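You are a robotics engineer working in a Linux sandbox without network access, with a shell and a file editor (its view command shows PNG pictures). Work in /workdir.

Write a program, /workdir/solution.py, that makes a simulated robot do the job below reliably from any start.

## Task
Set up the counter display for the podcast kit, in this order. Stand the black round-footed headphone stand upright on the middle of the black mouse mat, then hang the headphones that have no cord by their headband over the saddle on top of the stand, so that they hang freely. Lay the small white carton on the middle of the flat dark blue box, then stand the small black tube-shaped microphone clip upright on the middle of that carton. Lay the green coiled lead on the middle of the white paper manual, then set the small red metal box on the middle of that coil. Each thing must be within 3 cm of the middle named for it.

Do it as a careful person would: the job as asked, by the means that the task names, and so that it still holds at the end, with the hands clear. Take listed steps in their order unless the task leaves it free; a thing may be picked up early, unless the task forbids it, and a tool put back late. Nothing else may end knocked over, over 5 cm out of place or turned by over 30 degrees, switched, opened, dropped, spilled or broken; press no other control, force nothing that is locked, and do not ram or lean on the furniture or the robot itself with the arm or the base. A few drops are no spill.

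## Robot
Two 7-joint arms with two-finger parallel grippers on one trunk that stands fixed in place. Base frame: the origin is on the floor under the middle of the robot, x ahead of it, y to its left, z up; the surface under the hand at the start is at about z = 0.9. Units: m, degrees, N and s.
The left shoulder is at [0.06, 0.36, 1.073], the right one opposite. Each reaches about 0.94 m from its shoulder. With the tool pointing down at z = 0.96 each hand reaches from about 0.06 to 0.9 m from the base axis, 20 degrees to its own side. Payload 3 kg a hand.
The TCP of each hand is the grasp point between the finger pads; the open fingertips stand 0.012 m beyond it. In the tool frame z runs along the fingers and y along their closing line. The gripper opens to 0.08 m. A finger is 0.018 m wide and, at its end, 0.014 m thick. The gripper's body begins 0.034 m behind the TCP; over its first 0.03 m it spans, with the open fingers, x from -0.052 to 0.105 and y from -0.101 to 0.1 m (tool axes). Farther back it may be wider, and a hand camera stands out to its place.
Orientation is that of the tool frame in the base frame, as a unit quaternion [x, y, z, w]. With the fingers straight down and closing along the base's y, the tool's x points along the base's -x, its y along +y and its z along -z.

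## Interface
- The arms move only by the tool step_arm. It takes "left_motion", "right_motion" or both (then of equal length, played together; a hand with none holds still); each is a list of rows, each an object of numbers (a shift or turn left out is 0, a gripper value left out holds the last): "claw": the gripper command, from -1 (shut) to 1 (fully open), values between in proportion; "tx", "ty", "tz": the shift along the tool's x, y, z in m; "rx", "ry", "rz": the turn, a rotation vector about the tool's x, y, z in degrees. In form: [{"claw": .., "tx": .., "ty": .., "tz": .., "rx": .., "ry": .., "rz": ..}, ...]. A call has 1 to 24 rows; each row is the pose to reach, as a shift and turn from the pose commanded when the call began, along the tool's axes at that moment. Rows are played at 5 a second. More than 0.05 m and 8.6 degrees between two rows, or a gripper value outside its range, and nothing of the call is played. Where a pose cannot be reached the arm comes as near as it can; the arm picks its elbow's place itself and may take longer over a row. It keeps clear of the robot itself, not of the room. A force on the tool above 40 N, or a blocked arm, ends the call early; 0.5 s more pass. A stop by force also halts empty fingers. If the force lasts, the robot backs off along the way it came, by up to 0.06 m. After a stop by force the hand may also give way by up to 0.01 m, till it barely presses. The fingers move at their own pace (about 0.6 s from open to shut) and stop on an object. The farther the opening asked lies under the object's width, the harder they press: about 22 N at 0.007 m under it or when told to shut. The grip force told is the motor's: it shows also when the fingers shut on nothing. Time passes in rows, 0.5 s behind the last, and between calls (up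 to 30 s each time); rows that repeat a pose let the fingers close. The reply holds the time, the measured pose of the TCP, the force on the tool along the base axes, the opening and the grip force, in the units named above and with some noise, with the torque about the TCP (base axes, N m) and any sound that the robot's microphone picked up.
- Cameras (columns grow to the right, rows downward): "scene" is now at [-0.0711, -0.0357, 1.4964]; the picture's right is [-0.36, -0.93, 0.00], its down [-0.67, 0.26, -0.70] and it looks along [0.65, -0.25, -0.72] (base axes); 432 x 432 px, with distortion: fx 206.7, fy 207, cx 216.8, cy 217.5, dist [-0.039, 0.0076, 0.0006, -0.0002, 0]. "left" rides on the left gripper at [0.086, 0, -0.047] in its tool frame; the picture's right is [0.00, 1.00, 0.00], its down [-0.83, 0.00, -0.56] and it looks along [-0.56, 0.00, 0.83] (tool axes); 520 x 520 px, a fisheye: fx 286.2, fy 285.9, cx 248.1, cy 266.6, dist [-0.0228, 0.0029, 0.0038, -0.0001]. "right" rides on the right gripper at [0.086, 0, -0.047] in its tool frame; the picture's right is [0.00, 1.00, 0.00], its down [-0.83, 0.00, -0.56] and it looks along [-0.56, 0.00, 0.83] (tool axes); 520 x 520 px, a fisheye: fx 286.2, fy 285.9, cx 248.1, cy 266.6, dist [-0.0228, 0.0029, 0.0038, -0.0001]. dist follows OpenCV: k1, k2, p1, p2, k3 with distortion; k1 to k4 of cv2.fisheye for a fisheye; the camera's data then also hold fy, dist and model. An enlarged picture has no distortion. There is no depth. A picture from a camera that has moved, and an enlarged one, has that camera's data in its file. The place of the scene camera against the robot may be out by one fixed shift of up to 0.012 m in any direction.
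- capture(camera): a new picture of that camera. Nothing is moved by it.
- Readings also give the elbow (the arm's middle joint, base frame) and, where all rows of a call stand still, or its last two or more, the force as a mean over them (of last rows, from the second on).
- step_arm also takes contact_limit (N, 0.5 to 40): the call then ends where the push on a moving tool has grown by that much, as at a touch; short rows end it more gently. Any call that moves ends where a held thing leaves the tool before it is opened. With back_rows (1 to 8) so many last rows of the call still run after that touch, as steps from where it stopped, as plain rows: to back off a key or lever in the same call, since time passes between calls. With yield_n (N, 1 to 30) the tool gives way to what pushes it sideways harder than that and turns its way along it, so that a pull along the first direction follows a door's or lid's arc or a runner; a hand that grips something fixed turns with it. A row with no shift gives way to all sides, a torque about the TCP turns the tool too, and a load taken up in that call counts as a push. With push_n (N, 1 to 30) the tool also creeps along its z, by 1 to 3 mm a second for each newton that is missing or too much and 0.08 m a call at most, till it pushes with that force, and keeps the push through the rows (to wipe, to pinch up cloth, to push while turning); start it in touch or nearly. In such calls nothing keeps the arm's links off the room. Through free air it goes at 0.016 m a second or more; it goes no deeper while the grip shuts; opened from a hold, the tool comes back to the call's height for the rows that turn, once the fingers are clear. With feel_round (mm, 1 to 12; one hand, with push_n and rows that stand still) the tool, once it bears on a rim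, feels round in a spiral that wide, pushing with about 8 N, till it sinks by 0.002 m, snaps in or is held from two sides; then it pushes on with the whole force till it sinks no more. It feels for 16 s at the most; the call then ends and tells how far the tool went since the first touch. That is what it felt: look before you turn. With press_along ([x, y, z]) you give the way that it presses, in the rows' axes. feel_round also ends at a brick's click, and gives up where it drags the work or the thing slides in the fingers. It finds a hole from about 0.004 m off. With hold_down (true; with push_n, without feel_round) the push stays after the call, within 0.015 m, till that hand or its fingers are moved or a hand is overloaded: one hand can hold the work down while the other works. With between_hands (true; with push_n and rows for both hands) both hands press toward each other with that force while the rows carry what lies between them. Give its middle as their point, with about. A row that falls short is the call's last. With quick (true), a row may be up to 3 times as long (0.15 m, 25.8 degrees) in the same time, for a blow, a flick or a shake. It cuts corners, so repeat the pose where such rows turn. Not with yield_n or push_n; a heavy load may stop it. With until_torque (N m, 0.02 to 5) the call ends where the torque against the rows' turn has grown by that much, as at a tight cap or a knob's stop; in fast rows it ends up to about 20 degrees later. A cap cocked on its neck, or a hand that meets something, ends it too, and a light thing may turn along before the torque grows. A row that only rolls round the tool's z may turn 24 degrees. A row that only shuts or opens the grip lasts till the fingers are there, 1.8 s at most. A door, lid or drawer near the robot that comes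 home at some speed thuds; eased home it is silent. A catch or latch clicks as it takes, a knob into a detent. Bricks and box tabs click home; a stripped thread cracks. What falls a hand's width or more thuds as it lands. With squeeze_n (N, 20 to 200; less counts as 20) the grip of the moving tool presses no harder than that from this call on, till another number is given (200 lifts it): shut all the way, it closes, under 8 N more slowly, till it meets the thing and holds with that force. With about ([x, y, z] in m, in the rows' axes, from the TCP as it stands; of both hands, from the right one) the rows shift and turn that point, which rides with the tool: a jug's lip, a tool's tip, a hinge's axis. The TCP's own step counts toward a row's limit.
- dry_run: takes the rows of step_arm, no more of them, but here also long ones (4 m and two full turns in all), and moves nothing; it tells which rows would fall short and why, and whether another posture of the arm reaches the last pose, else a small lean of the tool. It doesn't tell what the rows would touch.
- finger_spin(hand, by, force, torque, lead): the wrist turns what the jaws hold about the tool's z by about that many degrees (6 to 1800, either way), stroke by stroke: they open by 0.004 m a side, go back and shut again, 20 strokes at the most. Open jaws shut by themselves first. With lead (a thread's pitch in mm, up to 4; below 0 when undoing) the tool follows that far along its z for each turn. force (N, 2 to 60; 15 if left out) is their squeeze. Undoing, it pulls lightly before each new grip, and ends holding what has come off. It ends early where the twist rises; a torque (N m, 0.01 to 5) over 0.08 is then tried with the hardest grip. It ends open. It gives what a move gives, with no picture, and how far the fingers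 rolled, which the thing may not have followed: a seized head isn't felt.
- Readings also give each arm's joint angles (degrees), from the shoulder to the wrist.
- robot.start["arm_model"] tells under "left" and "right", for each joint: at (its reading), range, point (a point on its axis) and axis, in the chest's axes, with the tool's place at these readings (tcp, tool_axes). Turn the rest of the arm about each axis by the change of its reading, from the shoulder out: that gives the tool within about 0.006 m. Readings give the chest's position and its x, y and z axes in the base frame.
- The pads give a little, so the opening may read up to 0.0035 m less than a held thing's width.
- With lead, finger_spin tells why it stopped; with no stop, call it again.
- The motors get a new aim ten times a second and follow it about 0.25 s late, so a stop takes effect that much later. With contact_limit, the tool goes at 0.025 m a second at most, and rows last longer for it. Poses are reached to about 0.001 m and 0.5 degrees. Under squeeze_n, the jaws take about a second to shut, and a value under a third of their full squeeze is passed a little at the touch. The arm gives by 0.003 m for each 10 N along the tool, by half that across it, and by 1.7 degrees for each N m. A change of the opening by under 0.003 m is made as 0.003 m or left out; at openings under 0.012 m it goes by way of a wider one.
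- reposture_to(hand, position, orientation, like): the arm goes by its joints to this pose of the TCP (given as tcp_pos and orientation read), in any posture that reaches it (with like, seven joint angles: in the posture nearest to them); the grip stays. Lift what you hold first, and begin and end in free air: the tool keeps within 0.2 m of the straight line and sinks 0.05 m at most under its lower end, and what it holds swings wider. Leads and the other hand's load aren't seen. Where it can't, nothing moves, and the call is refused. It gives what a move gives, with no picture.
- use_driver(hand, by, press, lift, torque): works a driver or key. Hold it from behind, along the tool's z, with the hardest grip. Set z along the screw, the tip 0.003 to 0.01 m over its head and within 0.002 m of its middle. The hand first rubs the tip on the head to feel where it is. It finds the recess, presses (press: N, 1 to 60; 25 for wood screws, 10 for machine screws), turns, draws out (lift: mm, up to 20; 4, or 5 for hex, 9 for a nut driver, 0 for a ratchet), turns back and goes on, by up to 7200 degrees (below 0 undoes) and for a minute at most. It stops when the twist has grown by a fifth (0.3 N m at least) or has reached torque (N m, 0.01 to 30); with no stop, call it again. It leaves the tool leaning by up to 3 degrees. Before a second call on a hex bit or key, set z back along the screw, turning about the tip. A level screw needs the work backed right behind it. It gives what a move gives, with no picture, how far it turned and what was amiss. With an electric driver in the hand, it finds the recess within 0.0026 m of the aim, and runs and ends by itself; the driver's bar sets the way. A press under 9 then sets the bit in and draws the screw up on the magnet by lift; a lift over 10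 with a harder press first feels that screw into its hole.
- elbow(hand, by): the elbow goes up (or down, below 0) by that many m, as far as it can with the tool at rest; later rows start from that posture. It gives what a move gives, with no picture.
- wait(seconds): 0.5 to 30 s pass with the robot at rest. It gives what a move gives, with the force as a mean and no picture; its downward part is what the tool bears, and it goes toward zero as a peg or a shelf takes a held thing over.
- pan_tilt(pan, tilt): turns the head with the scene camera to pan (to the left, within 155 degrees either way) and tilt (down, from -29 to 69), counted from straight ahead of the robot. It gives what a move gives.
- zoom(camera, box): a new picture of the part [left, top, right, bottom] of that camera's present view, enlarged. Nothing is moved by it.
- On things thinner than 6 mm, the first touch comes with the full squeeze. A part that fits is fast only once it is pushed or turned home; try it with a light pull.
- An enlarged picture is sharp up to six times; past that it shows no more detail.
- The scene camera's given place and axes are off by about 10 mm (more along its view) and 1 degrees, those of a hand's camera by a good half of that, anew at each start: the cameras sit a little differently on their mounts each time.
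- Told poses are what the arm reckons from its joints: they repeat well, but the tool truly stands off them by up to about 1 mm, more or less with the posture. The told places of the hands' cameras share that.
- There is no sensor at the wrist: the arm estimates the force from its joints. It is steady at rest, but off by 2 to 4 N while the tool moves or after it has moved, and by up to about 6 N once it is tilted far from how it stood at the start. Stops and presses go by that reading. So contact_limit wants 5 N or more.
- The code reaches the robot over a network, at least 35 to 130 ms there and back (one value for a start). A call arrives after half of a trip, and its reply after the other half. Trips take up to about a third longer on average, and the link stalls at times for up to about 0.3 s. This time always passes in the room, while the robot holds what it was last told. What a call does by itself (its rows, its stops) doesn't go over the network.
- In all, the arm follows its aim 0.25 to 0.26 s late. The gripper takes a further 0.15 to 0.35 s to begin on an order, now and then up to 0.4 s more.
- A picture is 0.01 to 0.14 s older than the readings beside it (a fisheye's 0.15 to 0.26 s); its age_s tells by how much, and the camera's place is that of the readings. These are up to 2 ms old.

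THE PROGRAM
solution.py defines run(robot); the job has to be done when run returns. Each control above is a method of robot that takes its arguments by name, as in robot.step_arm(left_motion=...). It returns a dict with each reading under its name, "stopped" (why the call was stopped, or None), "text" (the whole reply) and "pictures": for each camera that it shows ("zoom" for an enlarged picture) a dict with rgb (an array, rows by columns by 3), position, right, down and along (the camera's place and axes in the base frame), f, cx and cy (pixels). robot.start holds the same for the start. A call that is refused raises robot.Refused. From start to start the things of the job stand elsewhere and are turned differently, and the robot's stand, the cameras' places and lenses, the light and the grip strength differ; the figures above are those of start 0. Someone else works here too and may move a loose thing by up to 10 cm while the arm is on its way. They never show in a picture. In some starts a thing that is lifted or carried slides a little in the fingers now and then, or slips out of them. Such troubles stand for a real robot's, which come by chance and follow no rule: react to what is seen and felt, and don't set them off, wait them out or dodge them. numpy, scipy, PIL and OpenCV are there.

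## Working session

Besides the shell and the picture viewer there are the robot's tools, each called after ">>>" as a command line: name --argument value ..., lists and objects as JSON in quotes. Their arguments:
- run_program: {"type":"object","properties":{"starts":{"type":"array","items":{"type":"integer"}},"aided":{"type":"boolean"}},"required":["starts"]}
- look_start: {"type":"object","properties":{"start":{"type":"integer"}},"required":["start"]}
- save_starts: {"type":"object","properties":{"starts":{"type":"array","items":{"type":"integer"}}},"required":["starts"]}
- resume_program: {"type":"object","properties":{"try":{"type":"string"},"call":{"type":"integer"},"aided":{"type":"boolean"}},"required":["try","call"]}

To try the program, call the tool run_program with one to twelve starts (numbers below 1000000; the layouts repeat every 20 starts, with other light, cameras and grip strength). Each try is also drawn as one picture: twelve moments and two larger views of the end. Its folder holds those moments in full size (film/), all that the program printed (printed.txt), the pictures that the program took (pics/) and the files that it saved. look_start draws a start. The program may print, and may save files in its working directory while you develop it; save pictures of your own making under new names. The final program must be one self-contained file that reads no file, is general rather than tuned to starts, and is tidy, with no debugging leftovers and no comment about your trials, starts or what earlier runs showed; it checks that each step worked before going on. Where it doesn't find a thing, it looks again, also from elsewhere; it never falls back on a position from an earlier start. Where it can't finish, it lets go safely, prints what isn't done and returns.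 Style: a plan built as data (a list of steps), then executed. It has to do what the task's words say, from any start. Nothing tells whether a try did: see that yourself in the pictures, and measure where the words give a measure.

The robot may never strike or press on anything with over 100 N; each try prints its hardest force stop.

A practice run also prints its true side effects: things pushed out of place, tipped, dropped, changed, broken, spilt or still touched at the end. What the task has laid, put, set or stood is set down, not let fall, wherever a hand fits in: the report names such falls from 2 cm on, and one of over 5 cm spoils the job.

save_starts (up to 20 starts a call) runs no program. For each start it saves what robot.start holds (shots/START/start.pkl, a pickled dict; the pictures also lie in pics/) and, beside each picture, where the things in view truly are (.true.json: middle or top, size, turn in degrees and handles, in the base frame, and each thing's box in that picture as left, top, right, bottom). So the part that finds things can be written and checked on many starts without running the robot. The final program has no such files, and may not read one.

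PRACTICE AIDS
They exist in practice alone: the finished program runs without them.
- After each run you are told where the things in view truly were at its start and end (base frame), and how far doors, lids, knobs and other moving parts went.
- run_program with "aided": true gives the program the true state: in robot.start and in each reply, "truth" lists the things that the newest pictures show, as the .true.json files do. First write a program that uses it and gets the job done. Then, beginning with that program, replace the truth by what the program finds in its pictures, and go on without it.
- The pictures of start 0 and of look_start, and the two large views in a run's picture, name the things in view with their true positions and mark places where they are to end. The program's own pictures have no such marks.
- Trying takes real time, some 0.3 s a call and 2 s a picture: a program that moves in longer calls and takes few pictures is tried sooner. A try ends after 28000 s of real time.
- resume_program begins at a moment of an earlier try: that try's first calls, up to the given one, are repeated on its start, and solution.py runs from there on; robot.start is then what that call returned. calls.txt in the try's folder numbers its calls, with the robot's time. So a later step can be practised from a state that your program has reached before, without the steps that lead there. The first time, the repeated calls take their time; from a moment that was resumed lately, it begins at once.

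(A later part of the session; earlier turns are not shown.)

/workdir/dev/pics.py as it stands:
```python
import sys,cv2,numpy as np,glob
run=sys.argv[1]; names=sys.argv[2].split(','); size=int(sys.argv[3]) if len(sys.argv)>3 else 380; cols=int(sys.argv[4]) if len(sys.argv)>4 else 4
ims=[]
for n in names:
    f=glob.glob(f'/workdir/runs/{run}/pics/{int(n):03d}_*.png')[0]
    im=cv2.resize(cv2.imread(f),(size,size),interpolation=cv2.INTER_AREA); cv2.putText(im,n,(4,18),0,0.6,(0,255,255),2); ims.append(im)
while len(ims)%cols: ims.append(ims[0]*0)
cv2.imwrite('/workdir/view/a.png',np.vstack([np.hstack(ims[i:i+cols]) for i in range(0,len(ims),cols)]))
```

>>> run_program --starts '[1030,1031,1032,1033,1034,1035,1036,1037,1038,1039]'

```text
start 1030: the program ran to its end; ended at 232 s after 126 calls; force stops 0; side effects: none; picture: runs/042_start1030/film.png
truly, at the start (base frame, m): headphone stand middle [0.393, 0.185, 1.011], turned -169.0 degrees; mouse mat middle [0.423, -0.04, 0.901], turned 97.0 degrees; spare headphones middle [0.413, -0.382, 1.004], turned 8.0 degrees; headphone stand saddle top [0.393, 0.185, 1.121], turned -169.0 degrees; microphone carton middle [0.778, 0.163, 0.93], turned 0.0 degrees; adapter box middle [0.708, -0.142, 0.925], turned -99.0 degrees; microphone clip middle [0.431, 0.419, 0.935], turned 42.0 degrees; coiled lead middle [0.731, -0.689, 0.915], turned 32.0 degrees; manual middle [0.45, -0.755, 0.907], turned 67.0 degrees; direct box middle [0.621, -0.354, 0.912], turned -117.0 degrees
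truly, at the end (base frame, m): headphone stand middle [0.424, -0.043, 1.014], turned 37.0 degrees; mouse mat middle [0.423, -0.04, 0.901], turned 97.0 degrees; spare headphones middle [0.424, -0.043, 1.032], turned 37.0 degrees; headphone stand saddle top [0.424, -0.043, 1.124], turned 37.0 degrees; microphone carton middle [0.707, -0.144, 0.98], turned -128.0 degrees; adapter box middle [0.708, -0.142, 0.925], turned -99.0 degrees; microphone clip middle [0.706, -0.146, 1.045], turned 49.0 degrees; coiled lead middle [0.45, -0.751, 0.927], turned 38.0 degrees; manual middle [0.45, -0.754, 0.907], turned 68.0 degrees; direct box middle [0.456, -0.763, 0.953], turned -118.0 degrees; boom forearm middle [0.199, 0.595, 1.275], turned to -0.0 degrees (shut -40.0, open 60.0); rear case latch middle [0.22, -0.826, 1.174], turned to -0.0 degrees (shut 0.0, open 80.0)
truly, parts that move: rear case latch turns from 0 (shut) to 80 (open) degrees: -0 at the start, -0 to -0 on the way, -0 at the end; boom forearm turns from -40 (shut) to 60 (open) degrees: -0 at the start, -0 to -0 on the way, -0 at the end; channel four level knob turns from 0 (shut) to 270 (open) degrees: 110 at the start, 110 to 110 on the way, 110 at the end; channel four bass knob turns from 0 (shut) to 270 (open) degrees: 70 at the start, 70 to 70 on the way, 70 at the end; channel three level knob turns from 0 (shut) to 270 (open) degrees: 160 at the start, 160 to 160 on the way, 160 at the end; channel four treble knob turns from 0 (shut) to 270 (open) degrees: 135 at the start, 135 to 135 on the way, 135 at the end; channel three bass knob turns from 0 (shut) to 270 (open) degrees: 110 at the start, 110 to 110 on the way, 110 at the end; channel two level knob turns from 0 (shut) to 270 (open) degrees: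 135 at the start, 135 to 135 on the way, 135 at the end
done: stand the headphone stand on the mouse mat
done: hang the headphones over the stand's saddle
done: lay the carton on the blue box
done: stand the microphone clip on the carton
done: lay the coiled lead on the manual
done: set the red box on the coil

start 1031: the program ran to its end; ended at 242 s after 151 calls; force stops 0; side effects: none; picture: runs/042_start1031/film.png
truly, at the start (base frame, m): headphone stand middle [0.501, 0.269, 1.011], turned 85.0 degrees; mouse mat middle [0.443, 0.021, 0.901], turned -179.0 degrees; spare headphones middle [0.426, -0.184, 1.004], turned -176.0 degrees; headphone stand saddle top [0.501, 0.269, 1.121], turned 85.0 degrees; microphone carton middle [0.71, 0.169, 0.93], turned 0.0 degrees; adapter box middle [0.779, -0.126, 0.925], turned 50.0 degrees; microphone clip middle [0.34, 0.226, 0.935], turned 65.0 degrees; coiled lead middle [0.708, -0.484, 0.915], turned -86.0 degrees; manual middle [0.493, -0.6, 0.907], turned 61.0 degrees; direct box middle [0.781, -0.361, 0.912], turned 154.0 degrees
truly, at the end (base frame, m): headphone stand middle [0.444, 0.021, 1.014], turned 2.0 degrees; mouse mat middle [0.443, 0.021, 0.901], turned -179.0 degrees; spare headphones middle [0.444, 0.02, 1.032], turned -178.0 degrees; headphone stand saddle top [0.444, 0.02, 1.124], turned 2.0 degrees; microphone carton middle [0.78, -0.127, 0.98], turned 50.0 degrees; adapter box middle [0.779, -0.126, 0.925], turned 50.0 degrees; microphone clip middle [0.777, -0.127, 1.045], turned 76.0 degrees; coiled lead middle [0.496, -0.6, 0.926], turned -89.0 degrees; manual middle [0.493, -0.601, 0.907], turned 61.0 degrees; direct box middle [0.512, -0.601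, 0.952], turned 114.0 degrees; rear case latch middle [0.171, -0.726, 1.174], turned to -0.0 degrees (shut 0.0, open 80.0)
truly, parts that move: rear case latch turns from 0 (shut) to 80 (open) degrees: -0 at the start, -0 to -0 on the way, -0 at the end; channel four level knob turns from 0 (shut) to 270 (open) degrees: 110 at the start, 110 to 110 on the way, 110 at the end; channel four bass knob turns from 0 (shut) to 270 (open) degrees: 70 at the start, 70 to 70 on the way, 70 at the end; channel three level knob turns from 0 (shut) to 270 (open) degrees: 160 at the start, 160 to 160 on the way, 160 at the end; channel four treble knob turns from 0 (shut) to 270 (open) degrees: 135 at the start, 135 to 135 on the way, 135 at the end; channel three bass knob turns from 0 (shut) to 270 (open) degrees: 110 at the start, 110 to 110 on the way, 110 at the end; channel three treble knob turns from 0 (shut) to 270 (open) degrees: 70 at the start, 70 to 70 on the way, 70 at the end; channel four input slides from 0 (shut) to 0 (open) mm: -0 at the start, -0 to -0 on the way, -0 at the end
lay the carton on the blue box: carton not where it was
done: stand the headphone stand on the mouse mat
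done: hang the headphones over the stand's saddle
done: lay the carton on the blue box
done: stand the microphone clip on the carton
done: lay the coiled lead on the manual
done: set the red box on the coil

start 1032: the program ran to its end; ended at 229 s after 139 calls; force stops 0; side effects: none; picture: runs/042_start1032/film.png
truly, at the start (base frame, m): headphone stand middle [0.421, 0.19, 1.011], turned 138.0 degrees; mouse mat middle [0.473, -0.021, 0.901], turned -97.0 degrees; spare headphones middle [0.397, -0.299, 1.004], turned 92.0 degrees; headphone stand saddle top [0.421, 0.19, 1.121], turned 138.0 degrees; microphone carton middle [0.733, 0.074, 0.93], turned 0.0 degrees; adapter box middle [0.786, -0.164, 0.925], turned -38.0 degrees; microphone clip middle [0.461, 0.576, 0.935], turned 25.0 degrees; coiled lead middle [0.744, -0.658, 0.915], turned 123.0 degrees; manual middle [0.494, -0.621, 0.907], turned 21.0 degrees; direct box middle [0.708, -0.421, 0.912], turned -135.0 degrees
truly, at the end (base frame, m): headphone stand middle [0.474, -0.02, 1.014], turned 23.0 degrees; mouse mat middle [0.473, -0.021, 0.901], turned -97.0 degrees; spare headphones middle [0.474, -0.02, 1.032], turned 24.0 degrees; headphone stand saddle top [0.474, -0.02, 1.124], turned 23.0 degrees; microphone carton middle [0.788, -0.162, 0.98], turned -38.0 degrees; adapter box middle [0.786, -0.164, 0.925], turned -38.0 degrees; microphone clip middle [0.788, -0.162, 1.045], turned 28.0 degrees; coiled lead middle [0.493, -0.625, 0.926], turned 112.0 degrees; manual middle [0.495, -0.622, 0.907], turned 22.0 degrees; direct box middle [0.506, -0.621, 0.953], turned -94.0 degrees; rear case latch middle [0.17, -0.726, 1.174], turned to -0.0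 degrees (shut 0.0, open 80.0)
truly, parts that move: rear case latch turns from 0 (shut) to 80 (open) degrees: -0 at the start, -0 to -0 on the way, -0 at the end; channel four level knob turns from 0 (shut) to 270 (open) degrees: 110 at the start, 110 to 110 on the way, 110 at the end; channel four bass knob turns from 0 (shut) to 270 (open) degrees: 70 at the start, 70 to 70 on the way, 70 at the end; channel three level knob turns from 0 (shut) to 270 (open) degrees: 160 at the start, 160 to 160 on the way, 160 at the end; channel four treble knob turns from 0 (shut) to 270 (open) degrees: 135 at the start, 135 to 135 on the way, 135 at the end; channel three bass knob turns from 0 (shut) to 270 (open) degrees: 110 at the start, 110 to 110 on the way, 110 at the end; channel two level knob turns from 0 (shut) to 270 (open) degrees: 135 at the start, 135 to 135 on the way, 135 at the end; channel four input slides from 0 (shut) to 0 (open) mm: -0 at the start, -0 to -0 on the way, -0 at the end
done: stand the headphone stand on the mouse mat
done: hang the headphones over the stand's saddle
done: lay the carton on the blue box
done: stand the microphone clip on the carton
done: lay the coiled lead on the manual
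done: set the red box on the coil

start 1033: the program ran to its end; ended at 196 s after 121 calls; force stops 0; side effects: none; picture: runs/042_start1033/film.png
truly, at the start (base frame, m): headphone stand middle [0.446, 0.269, 1.011], turned 105.0 degrees; mouse mat middle [0.4, 0.054, 0.901], turned -90.0 degrees; spare headphones middle [0.336, -0.128, 1.004], turned -155.0 degrees; headphone stand saddle top [0.446, 0.269, 1.121], turned 105.0 degrees; microphone carton middle [0.622, 0.243, 0.93], turned 0.0 degrees; adapter box middle [0.656, -0.061, 0.925], turned 91.0 degrees; microphone clip middle [0.468, 0.392, 0.935], turned -117.0 degrees; coiled lead middle [0.717, -0.539, 0.915], turned 11.0 degrees; manual middle [0.363, -0.646, 0.907], turned 44.0 degrees; direct box middle [0.609, -0.214, 0.912], turned -103.0 degrees
truly, at the end (base frame, m): headphone stand middle [0.399, 0.054, 1.014], turned 0.0 degrees; mouse mat middle [0.4, 0.054, 0.901], turned -90.0 degrees; spare headphones middle [0.398, 0.055, 1.032], turned 179.0 degrees; headphone stand saddle top [0.399, 0.054, 1.124], turned 0.0 degrees; microphone carton middle [0.653, -0.062, 0.98], turned 91.0 degrees; adapter box middle [0.656, -0.061, 0.925], turned 91.0 degrees; microphone clip middle [0.652, -0.063, 1.045], turned -100.0 degrees; coiled lead middle [0.362, -0.646, 0.926], turned -16.0 degrees; manual middle [0.363, -0.647, 0.907], turned 44.0 degrees; direct box middle [0.365, -0.634, 0.954], turned -41.0 degrees; rear case latch middle [0.121, -0.726, 1.174], turned to -0.0 degrees (shut 0.0, open 80.0)
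truly, parts that move: rear case latch turns from 0 (shut) to 80 (open) degrees: -0 at the start, -0 to -0 on the way, -0 at the end; channel four level knob turns from 0 (shut) to 270 (open) degrees: 110 at the start, 110 to 110 on the way, 110 at the end; channel four bass knob turns from 0 (shut) to 270 (open) degrees: 70 at the start, 70 to 70 on the way, 70 at the end; channel four treble knob turns from 0 (shut) to 270 (open) degrees: 135 at the start, 135 to 135 on the way, 135 at the end; channel three level knob turns from 0 (shut) to 270 (open) degrees: 160 at the start, 160 to 160 on the way, 160 at the end; channel three bass knob turns from 0 (shut) to 270 (open) degrees: 110 at the start, 110 to 110 on the way, 110 at the end; channel three treble knob turns from 0 (shut) to 270 (open) degrees: 70 at the start, 70 to 70 on the way, 70 at the end; channel four input slides from 0 (shut) to 0 (open) mm: -0 at the start, -0 to -0 on the way, -0 at the end
done: stand the headphone stand on the mouse mat
done: hang the headphones over the stand's saddle
done: lay the carton on the blue box
done: stand the microphone clip on the carton
done: lay the coiled lead on the manual
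done: set the red box on the coil

start 1034: the program ran to its end; ended at 254 s after 152 calls; force stops 0; side effects: none; picture: runs/042_start1034/film.png
truly, at the start (base frame, m): headphone stand middle [0.383, 0.141, 1.011], turned -38.0 degrees; mouse mat middle [0.422, -0.116, 0.901], turned 146.0 degrees; spare headphones middle [0.452, -0.369, 1.004], turned -42.0 degrees; headphone stand saddle top [0.383, 0.141, 1.121], turned -38.0 degrees; microphone carton middle [0.769, 0.061, 0.93], turned 0.0 degrees; adapter box middle [0.77, -0.194, 0.925], turned -133.0 degrees; microphone clip middle [0.556, 0.129, 0.935], turned 80.0 degrees; coiled lead middle [0.7, -0.645, 0.915], turned 104.0 degrees; manual middle [0.492, -0.664, 0.907], turned -103.0 degrees; direct box middle [0.652, -0.439, 0.912], turned 46.0 degrees
truly, at the end (base frame, m): headphone stand middle [0.422, -0.116, 1.014], turned -4.0 degrees; mouse mat middle [0.422, -0.116, 0.901], turned 146.0 degrees; spare headphones middle [0.421, -0.116, 1.032], turned -3.0 degrees; headphone stand saddle top [0.422, -0.116, 1.124], turned -4.0 degrees; microphone carton middle [0.771, -0.195, 0.98], turned 47.0 degrees; adapter box middle [0.77, -0.194, 0.925], turned -133.0 degrees; microphone clip middle [0.77, -0.195, 1.045], turned 92.0 degrees; coiled lead middle [0.49, -0.664, 0.926], turned 107.0 degrees; manual middle [0.492, -0.665, 0.906], turned -103.0 degrees; direct box middle [0.505, -0.66, 0.952], turned 82.0 degrees; boom forearm middle [0.149, 0.595, 1.275], turned to -0.0 degrees (shut -40.0, open 60.0)
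truly, parts that move: rear case latch turns from 0 (shut) to 80 (open) degrees: -0 at the start, -0 to -0 on the way, -0 at the end; boom forearm turns from -40 (shut) to 60 (open) degrees: -0 at the start, -0 to -0 on the way, -0 at the end; channel four level knob turns from 0 (shut) to 270 (open) degrees: 110 at the start, 110 to 110 on the way, 110 at the end; channel four bass knob turns from 0 (shut) to 270 (open) degrees: 70 at the start, 70 to 70 on the way, 70 at the end; channel three level knob turns from 0 (shut) to 270 (open) degrees: 160 at the start, 160 to 160 on the way, 160 at the end; channel four treble knob turns from 0 (shut) to 270 (open) degrees: 135 at the start, 135 to 135 on the way, 135 at the end; channel three bass knob turns from 0 (shut) to 270 (open) degrees: 110 at the start, 110 to 110 on the way, 110 at the end; channel two level knob turns from 0 (shut) to 270 (open) degrees: 135 at the start, 135 to 135 on the way, 135 at the end
set the red box on the coil: red box not where it was
done: stand the headphone stand on the mouse mat
done: hang the headphones over the stand's saddle
done: lay the carton on the blue box
done: stand the microphone clip on the carton
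done: lay the coiled lead on the manual
done: set the red box on the coil

start 1035: the program ran to its end; ended at 234 s after 136 calls; force stops 0; side effects: none; picture: runs/042_start1035/film.png
truly, at the start (base frame, m): headphone stand middle [0.551, 0.32, 1.011], turned -57.0 degrees; mouse mat middle [0.421, 0.055, 0.901], turned -98.0 degrees; spare headphones middle [0.409, -0.219, 1.004], turned 1.0 degrees; headphone stand saddle top [0.551, 0.32, 1.121], turned -57.0 degrees; microphone carton middle [0.717, 0.13, 0.93], turned 0.0 degrees; adapter box middle [0.747, -0.14, 0.925], turned 158.0 degrees; microphone clip middle [0.339, 0.472, 0.935], turned 158.0 degrees; coiled lead middle [0.606, -0.649, 0.915], turned -4.0 degrees; manual middle [0.511, -0.454, 0.904], turned -91.0 degrees; direct box middle [0.777, -0.343, 0.912], turned 92.0 degrees
truly, at the end (base frame, m): headphone stand middle [0.42, 0.055, 1.014], turned 22.0 degrees; mouse mat middle [0.421, 0.055, 0.901], turned -98.0 degrees; spare headphones middle [0.421, 0.056, 1.032], turned 22.0 degrees; headphone stand saddle top [0.421, 0.055, 1.124], turned 22.0 degrees; microphone carton middle [0.749, -0.137, 0.98], turned -22.0 degrees; adapter box middle [0.747, -0.14, 0.925], turned 158.0 degrees; microphone clip middle [0.747, -0.135, 1.045], turned -104.0 degrees; coiled lead middle [0.511, -0.452, 0.923], turned -1.0 degrees; manual middle [0.511, -0.454, 0.904], turned -91.0 degrees; direct box middle [0.512, -0.464, 0.95], turned 154.0 degrees; rear case latch middle [0.17, -0.726, 1.174], turned to -0.0 degrees (shut 0.0, open 80.0)
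truly, parts that move: rear case latch turns from 0 (shut) to 80 (open) degrees: -0 at the start, -0 to -0 on the way, -0 at the end; channel four level knob turns from 0 (shut) to 270 (open) degrees: 110 at the start, 110 to 110 on the way, 110 at the end; channel four bass knob turns from 0 (shut) to 270 (open) degrees: 70 at the start, 70 to 70 on the way, 70 at the end; channel four treble knob turns from 0 (shut) to 270 (open) degrees: 135 at the start, 135 to 135 on the way, 135 at the end; channel three level knob turns from 0 (shut) to 270 (open) degrees: 160 at the start, 160 to 160 on the way, 160 at the end; channel three bass knob turns from 0 (shut) to 270 (open) degrees: 110 at the start, 110 to 110 on the way, 110 at the end; channel three treble knob turns from 0 (shut) to 270 (open) degrees: 70 at the start, 70 to 70 on the way, 70 at the end; channel four input slides from 0 (shut) to 0 (open) mm: -0 at the start, -0 to -0 on the way, -0 at the end
stand the headphone stand on the mouse mat: stand not where it was
done: stand the headphone stand on the mouse mat
done: hang the headphones over the stand's saddle
done: lay the carton on the blue box
done: stand the microphone clip on the carton
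done: lay the coiled lead on the manual
done: set the red box on the coil

start 1036: the program ran to its end; ended at 487 s after 270 calls; force stops 0; side effects: none; picture: runs/042_start1036/film.png
truly, at the start (base frame, m): headphone stand middle [0.386, 0.076, 1.011], turned -119.0 degrees; mouse mat middle [0.378, -0.147, 0.901], turned -101.0 degrees; spare headphones middle [0.477, -0.381, 1.004], turned -55.0 degrees; headphone stand saddle top [0.386, 0.076, 1.121], turned -119.0 degrees; microphone carton middle [0.621, -0.07, 0.93], turned 0.0 degrees; adapter box middle [0.765, -0.248, 0.925], turned -178.0 degrees; microphone clip middle [0.634, 0.238, 0.935], turned 149.0 degrees; coiled lead middle [0.794, -0.442, 0.915], turned -80.0 degrees; manual middle [0.511, -0.62, 0.904], turned -113.0 degrees; direct box middle [0.614, -0.44, 0.912], turned -93.0 degrees
truly, at the end (base frame, m): headphone stand middle [0.378, -0.146, 1.014], turned 19.0 degrees; mouse mat middle [0.378, -0.147, 0.901], turned -101.0 degrees; spare headphones middle [0.55, -0.239, 0.937], turned -46.0 degrees; headphone stand saddle top [0.378, -0.146, 1.124], turned 19.0 degrees; microphone carton middle [0.765, -0.251, 0.98], turned 2.0 degrees; adapter box middle [0.765, -0.248, 0.925], turned -178.0 degrees; microphone clip middle [0.764, -0.252, 1.045], turned 143.0 degrees; coiled lead middle [0.508, -0.622, 0.923], turned -83.0 degrees; manual middle [0.511, -0.62, 0.904], turned -113.0 degrees; direct box middle [0.522, -0.618, 0.95], turned -109.0 degrees; rear case latch middle [0.17, -0.726, 1.174], turned to -0.0 degrees (shut 0.0, open 80.0)
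truly, parts that move: rear case latch turns from 0 (shut) to 80 (open) degrees: -0 at the start, -0 to -0 on the way, -0 at the end; channel four level knob turns from 0 (shut) to 270 (open) degrees: 110 at the start, 110 to 110 on the way, 110 at the end; channel four bass knob turns from 0 (shut) to 270 (open) degrees: 70 at the start, 70 to 70 on the way, 70 at the end; channel three level knob turns from 0 (shut) to 270 (open) degrees: 160 at the start, 160 to 160 on the way, 160 at the end; channel four treble knob turns from 0 (shut) to 270 (open) degrees: 135 at the start, 135 to 135 on the way, 135 at the end; channel three bass knob turns from 0 (shut) to 270 (open) degrees: 110 at the start, 110 to 110 on the way, 110 at the end; channel two level knob turns from 0 (shut) to 270 (open) degrees: 135 at the start, 135 to 135 on the way, 135 at the end; channel four input slides from 0 (shut) to 0 (open) mm: -0 at the start, -0 to -0 on the way, -0 at the end
hang the headphones over the stand's saddle: headphones slipped in the fingers
hang the headphones over the stand's saddle: the fingers did not close on the headphones as they should
hang the headphones over the stand's saddle: headphones not where it was
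hang the headphones over the stand's saddle: the fingers did not close on the headphones as they should
hang the headphones over the stand's saddle: the fingers did not close on the headphones as they should
hang the headphones over the stand's saddle: the fingers did not close on the headphones as they should
hang the headphones over the stand's saddle: the fingers did not close on the headphones as they should
hang the headphones over the stand's saddle: the fingers did not close on the headphones as they should
hang the headphones over the stand's saddle: the fingers did not close on the headphones as they should
hang the headphones over the stand's saddle: the fingers did not close on the headphones as they should
hang the headphones over the stand's saddle: the fingers did not close on the headphones as they should
hang the headphones over the stand's saddle: headphones not where it was
stand the microphone clip on the carton: clip not where it was
done: stand the headphone stand on the mouse mat
NOT DONE: hang the headphones over the stand's saddle
done: lay the carton on the blue box
done: stand the microphone clip on the carton
done: lay the coiled lead on the manual
done: set the red box on the coil

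start 1037: the program ran to its end; ended at 275 s after 172 calls; force stops 0; side effects: none; picture: runs/042_start1037/film.png
truly, at the start (base frame, m): headphone stand middle [0.39, 0.262, 1.011], turned 61.0 degrees; mouse mat middle [0.476, -0.017, 0.901], turned 124.0 degrees; spare headphones middle [0.473, -0.302, 1.004], turned -126.0 degrees; headphone stand saddle top [0.39, 0.262, 1.121], turned 61.0 degrees; microphone carton middle [0.642, 0.029, 0.93], turned 0.0 degrees; adapter box middle [0.821, 0.053, 0.925], turned 53.0 degrees; microphone clip middle [0.587, 0.353, 0.935], turned 139.0 degrees; coiled lead middle [0.748, -0.629, 0.915], turned -47.0 degrees; manual middle [0.47, -0.523, 0.908], turned 135.0 degrees; direct box middle [0.688, -0.28, 0.912], turned -6.0 degrees
truly, at the end (base frame, m): headphone stand middle [0.475, -0.017, 1.014], turned 94.0 degrees; mouse mat middle [0.476, -0.017, 0.901], turned 124.0 degrees; spare headphones middle [0.478, -0.016, 1.032], turned -87.0 degrees; headphone stand saddle top [0.475, -0.017, 1.124], turned 94.0 degrees; microphone carton middle [0.824, 0.053, 0.98], turned -127.0 degrees; adapter box middle [0.821, 0.053, 0.925], turned 53.0 degrees; microphone clip middle [0.826, 0.053, 1.045], turned -80.0 degrees; coiled lead middle [0.472, -0.518, 0.927], turned -46.0 degrees; manual middle [0.47, -0.522, 0.908], turned 135.0 degrees; direct box middle [0.482, -0.507, 0.953], turned -21.0 degrees; boom forearm middle [0.199, 0.645, 1.275], turned to -0.0 degrees (shut -40.0, open 60.0); rear case latch middle [0.221, -0.776, 1.174], turned to -0.0 degrees (shut 0.0, open 80.0)
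truly, parts that move: case lid turns from 0 (shut) to 88 (open) degrees: 0 at the start, 0 to 0 on the way, 0 at the end; rear case latch turns from 0 (shut) to 80 (open) degrees: -0 at the start, -0 to -0 on the way, -0 at the end; front case latch turns from 0 (shut) to 80 (open) degrees: -0 at the start, -0 to -0 on the way, -0 at the end; boom forearm turns from -40 (shut) to 60 (open) degrees: -0 at the start, -0 to -0 on the way, -0 at the end; channel four level knob turns from 0 (shut) to 270 (open) degrees: 110 at the start, 110 to 110 on the way, 110 at the end; channel three level knob turns from 0 (shut) to 270 (open) degrees: 160 at the start, 160 to 160 on the way, 160 at the end; channel four bass knob turns from 0 (shut) to 270 (open) degrees: 70 at the start, 70 to 70 on the way, 70 at the end; channel three bass knob turns from 0 (shut) to 270 (open) degrees: 110 at the start, 110 to 110 on the way, 110 at the end
stand the microphone clip on the carton: clip slipped in the fingers
stand the microphone clip on the carton: clip slipped in the fingers
done: stand the headphone stand on the mouse mat
done: hang the headphones over the stand's saddle
done: lay the carton on the blue box
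done: stand the microphone clip on the carton
done: lay the coiled lead on the manual
done: set the red box on the coil

start 1038: the program ran to its end; ended at 226 s after 125 calls; force stops 0; side effects: none; picture: runs/042_start1038/film.png
truly, at the start (base frame, m): headphone stand middle [0.55, 0.05, 1.011], turned -87.0 degrees; mouse mat middle [0.412, -0.146, 0.901], turned 178.0 degrees; spare headphones middle [0.343, -0.363, 1.004], turned -38.0 degrees; headphone stand saddle top [0.55, 0.05, 1.121], turned -87.0 degrees; microphone carton middle [0.796, -0.087, 0.93], turned 0.0 degrees; adapter box middle [0.656, -0.224, 0.925], turned -14.0 degrees; microphone clip middle [0.466, 0.237, 0.935], turned 48.0 degrees; coiled lead middle [0.75, -0.499, 0.915], turned 69.0 degrees; manual middle [0.476, -0.65, 0.907], turned -172.0 degrees; direct box middle [0.598, -0.461, 0.912], turned 5.0 degrees
truly, at the end (base frame, m): headphone stand middle [0.412, -0.147, 1.014], turned -2.0 degrees; mouse mat middle [0.412, -0.146, 0.901], turned 178.0 degrees; spare headphones middle [0.412, -0.144, 1.032], turned 0.0 degrees; headphone stand saddle top [0.412, -0.147, 1.124], turned -2.0 degrees; microphone carton middle [0.656, -0.223, 0.98], turned -13.0 degrees; adapter box middle [0.656, -0.224, 0.925], turned -14.0 degrees; microphone clip middle [0.656, -0.224, 1.045], turned 57.0 degrees; coiled lead middle [0.475, -0.651, 0.926], turned 68.0 degrees; manual middle [0.476, -0.651, 0.907], turned -172.0 degrees; direct box middle [0.489, -0.659, 0.953], turned 43.0 degrees; rear case latch middle [0.17, -0.726, 1.174], turned to -0.0 degrees (shut 0.0, open 80.0)
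truly, parts that move: rear case latch turns from 0 (shut) to 80 (open) degrees: -0 at the start, -0 to -0 on the way, -0 at the end; channel four level knob turns from 0 (shut) to 270 (open) degrees: 110 at the start, 110 to 110 on the way, 110 at the end; channel four bass knob turns from 0 (shut) to 270 (open) degrees: 70 at the start, 70 to 70 on the way, 70 at the end; channel four treble knob turns from 0 (shut) to 270 (open) degrees: 135 at the start, 135 to 135 on the way, 135 at the end; channel three level knob turns from 0 (shut) to 270 (open) degrees: 160 at the start, 160 to 160 on the way, 160 at the end; channel three bass knob turns from 0 (shut) to 270 (open) degrees: 110 at the start, 110 to 110 on the way, 110 at the end; channel four input slides from 0 (shut) to 0 (open) mm: -0 at the start, -0 to -0 on the way, -0 at the end; case lid turns from 0 (shut) to 88 (open) degrees: 0 at the start, 0 to 0 on the way, 0 at the end
done: stand the headphone stand on the mouse mat
done: hang the headphones over the stand's saddle
done: lay the carton on the blue box
done: stand the microphone clip on the carton
done: lay the coiled lead on the manual
done: set the red box on the coil

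start 1039: the program ran to its end; ended at 234 s after 140 calls; force stops 0; side effects: none; picture: runs/042_start1039/film.png
truly, at the start (base frame, m): headphone stand middle [0.369, 0.011, 1.011], turned -15.0 degrees; mouse mat middle [0.402, -0.261, 0.901], turned -98.0 degrees; spare headphones middle [0.362, -0.507, 1.004], turned 99.0 degrees; headphone stand saddle top [0.369, 0.011, 1.121], turned -15.0 degrees; microphone carton middle [0.724, -0.073, 0.93], turned 0.0 degrees; adapter box middle [0.724, -0.296, 0.925], turned 166.0 degrees; microphone clip middle [0.308, 0.203, 0.935], turned -141.0 degrees; coiled lead middle [0.711, -0.785, 0.915], turned 11.0 degrees; manual middle [0.453, -0.857, 0.907], turned 79.0 degrees; direct box middle [0.678, -0.54, 0.912], turned 15.0 degrees
truly, at the end (base frame, m): headphone stand middle [0.403, -0.262, 1.014], turned -8.0 degrees; mouse mat middle [0.402, -0.261, 0.901], turned -98.0 degrees; spare headphones middle [0.403, -0.26, 1.032], turned 173.0 degrees; headphone stand saddle top [0.403, -0.262, 1.124], turned -8.0 degrees; microphone carton middle [0.724, -0.298, 0.98], turned -14.0 degrees; adapter box middle [0.724, -0.296, 0.925], turned 166.0 degrees; microphone clip middle [0.724, -0.298, 1.045], turned -142.0 degrees; coiled lead middle [0.453, -0.857, 0.926], turned 19.0 degrees; manual middle [0.454, -0.857, 0.907], turned 78.0 degrees; direct box middle [0.457, -0.872, 0.953], turned -7.0 degrees; boom forearm middle [0.149, 0.495, 1.275], turned to -0.0 degrees (shut -40.0, open 60.0)
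truly, parts that move: boom forearm turns from -40 (shut) to 60 (open) degrees: -0 at the start, -0 to -0 on the way, -0 at the end; channel four level knob turns from 0 (shut) to 270 (open) degrees: 110 at the start, 110 to 110 on the way, 110 at the end; channel four bass knob turns from 0 (shut) to 270 (open) degrees: 70 at the start, 70 to 70 on the way, 70 at the end; channel three level knob turns from 0 (shut) to 270 (open) degrees: 160 at the start, 160 to 160 on the way, 160 at the end; channel four treble knob turns from 0 (shut) to 270 (open) degrees: 135 at the start, 135 to 135 on the way, 135 at the end; channel three bass knob turns from 0 (shut) to 270 (open) degrees: 110 at the start, 110 to 110 on the way, 110 at the end; channel four input slides from 0 (shut) to 0 (open) mm: -0 at the start, -0 to -0 on the way, -0 at the end; channel three input slides from 0 (shut) to 0 (open) mm: -0 at the start, -0 to -0 on the way, -0 at the end
lay the carton on the blue box: carton slipped in the fingers
done: stand the headphone stand on the mouse mat
done: hang the headphones over the stand's saddle
done: lay the carton on the blue box
done: stand the microphone clip on the carton
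done: lay the coiled lead on the manual
done: set the red box on the coil
```

```bash
cd /workdir/runs/042_start1036; ls pics | grep png | tr '\n' ' ' | cut -c1-1800; echo; sed -n 28,80p calls.txt | tr '\n' ';'
```

```text
000_left.png 000_right.png 000_scene.png 002_right.png 005_right.png 007_left.png 010_left.png 011_scene.png 014_left.png 016_left.png 020_left.png 025_left.png 033_left.png 034_right.png 035_scene.png 037_right.png 040_right.png 042_right.png 046_right.png 054_left.png 055_right.png 056_scene.png 059_right.png 062_right.png 064_right.png 067_right.png 073_left.png 074_right.png 075_scene.png 078_right.png 080_left.png 081_right.png 082_scene.png 085_right.png 087_right.png 090_right.png 096_left.png 097_right.png 098_scene.png 100_right.png 103_right.png 106_right.png 112_left.png 113_right.png 114_scene.png 117_right.png 119_right.png 122_right.png 128_left.png 129_right.png 130_scene.png 132_right.png 134_right.png 138_right.png 143_left.png 144_right.png 145_scene.png 147_right.png 149_right.png 153_right.png 158_left.png 159_right.png 160_scene.png 162_right.png 164_right.png 168_right.png 173_left.png 174_right.png 175_scene.png 177_right.png 179_right.png 183_right.png 188_left.png 189_right.png 190_scene.png 192_right.png 194_right.png 198_right.png 203_left.png 204_right.png 205_scene.png 207_right.png 209_right.png 213_left.png 214_right.png 215_scene.png 217_right.png 219_right.png 222_right.png 226_right.png 232_left.png 233_right.png 234_scene.png 236_right.png 238_right.png 241_left.png 242_right.png 243_scene.png 245_right.png 247_right.png 250_right.png 255_right.png 261_left.png 262_right.png 263_scene.png 265_right.png 267_right.png 270_right.png 273_right.png 280_left.png 281_right.png 282_scene.png 284_right.png 286_right.png 289_right.png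 292_right.png 299_left.png 300_right.png 301_scene.png 

28 66.7 s capture;29 69.8 s reposture_to;30 69.9 s capture;31 76.2 s reposture_to;32 76.3 s capture;33 77.8 s step_arm;34 78.0 s capture;35 79.0 s step_arm;36 81.4 s step_arm;37 81.5 s capture;38 83.7 s step_arm;39 86.8 s step_arm;40 88.4 s wait;41 90.6 s step_arm;42 93.1 s reposture_to;43 93.2 s capture;44 93.4 s capture;45 93.5 s capture;46 104.4 s reposture_to;47 104.5 s capture;48 114.7 s reposture_to;49 114.8 s capture;50 116.3 s step_arm;51 116.4 s capture;52 117.5 s step_arm;53 119.9 s step_arm;54 120.0 s capture;55 122.0 s step_arm;56 123.6 s step_arm;57 125.8 s step_arm;58 128.1 s reposture_to;59 128.2 s capture;60 128.4 s capture;61 128.5 s capture;62 137.4 s reposture_to;63 137.5 s capture;64 141.2 s reposture_to;65 141.3 s capture;66 141.4 s capture;67 141.6 s capture;68 150.4 s reposture_to;69 150.5 s capture;70 152.0 s step_arm;71 152.1 s capture;72 153.2 s step_arm;73 155.6 s step_arm;74 155.7 s capture;75 157.4 s step_arm;76 159.1 s step_arm;77 161.3 s step_arm;78 164.8 s reposture_to;79 164.9 s capture;80 165.1 s capture;
```

View /workdir/runs/042_start1036/film.png

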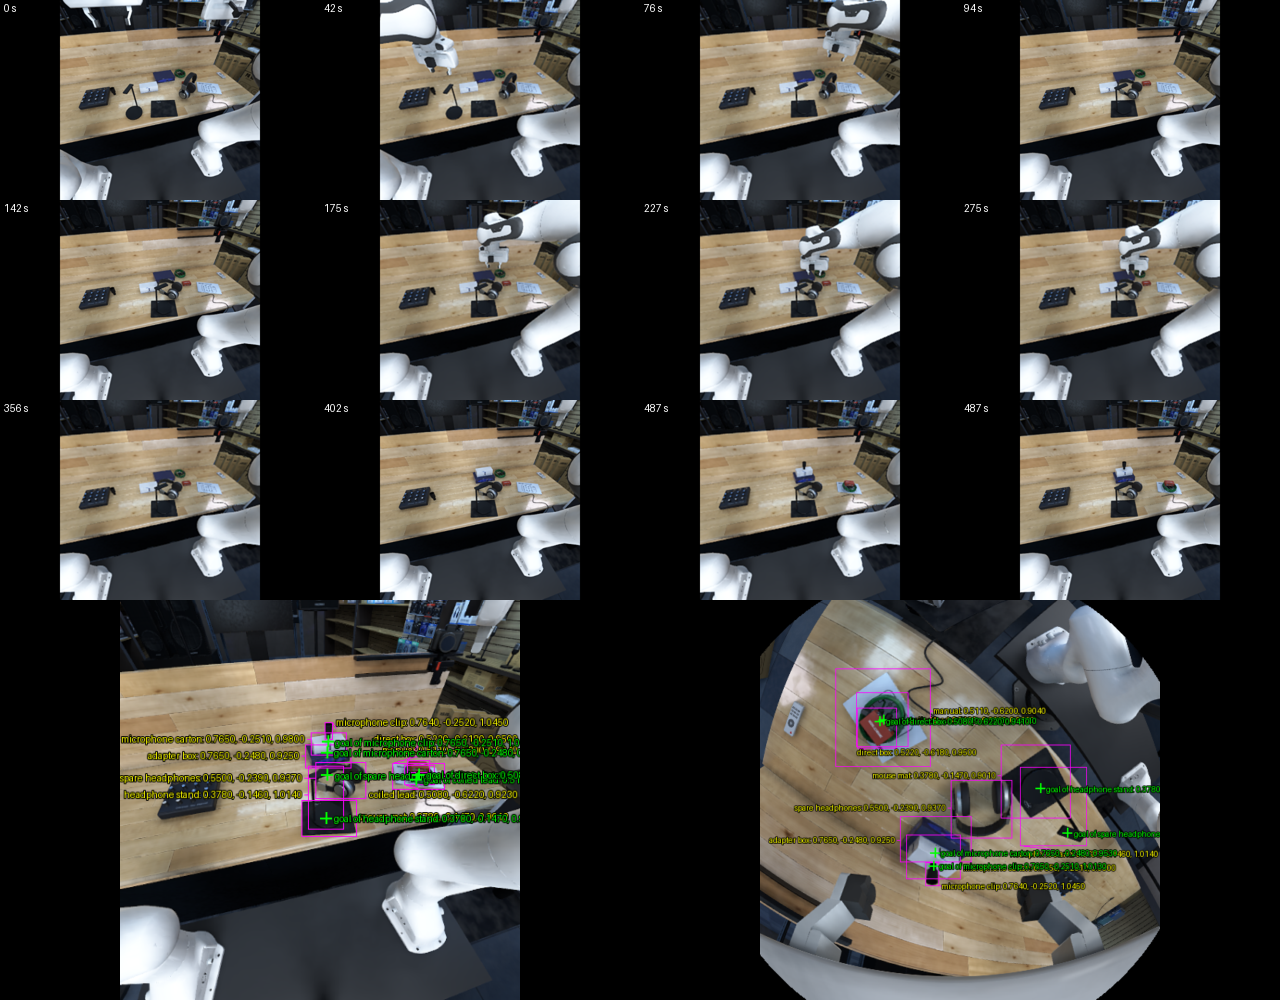

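```bash
cd /workdir/dev; python pics.py 042_start1036 55,62,64,67,74,85,87,90,100,106,122,138,153,168,183,198
```

```text
(no output)
```

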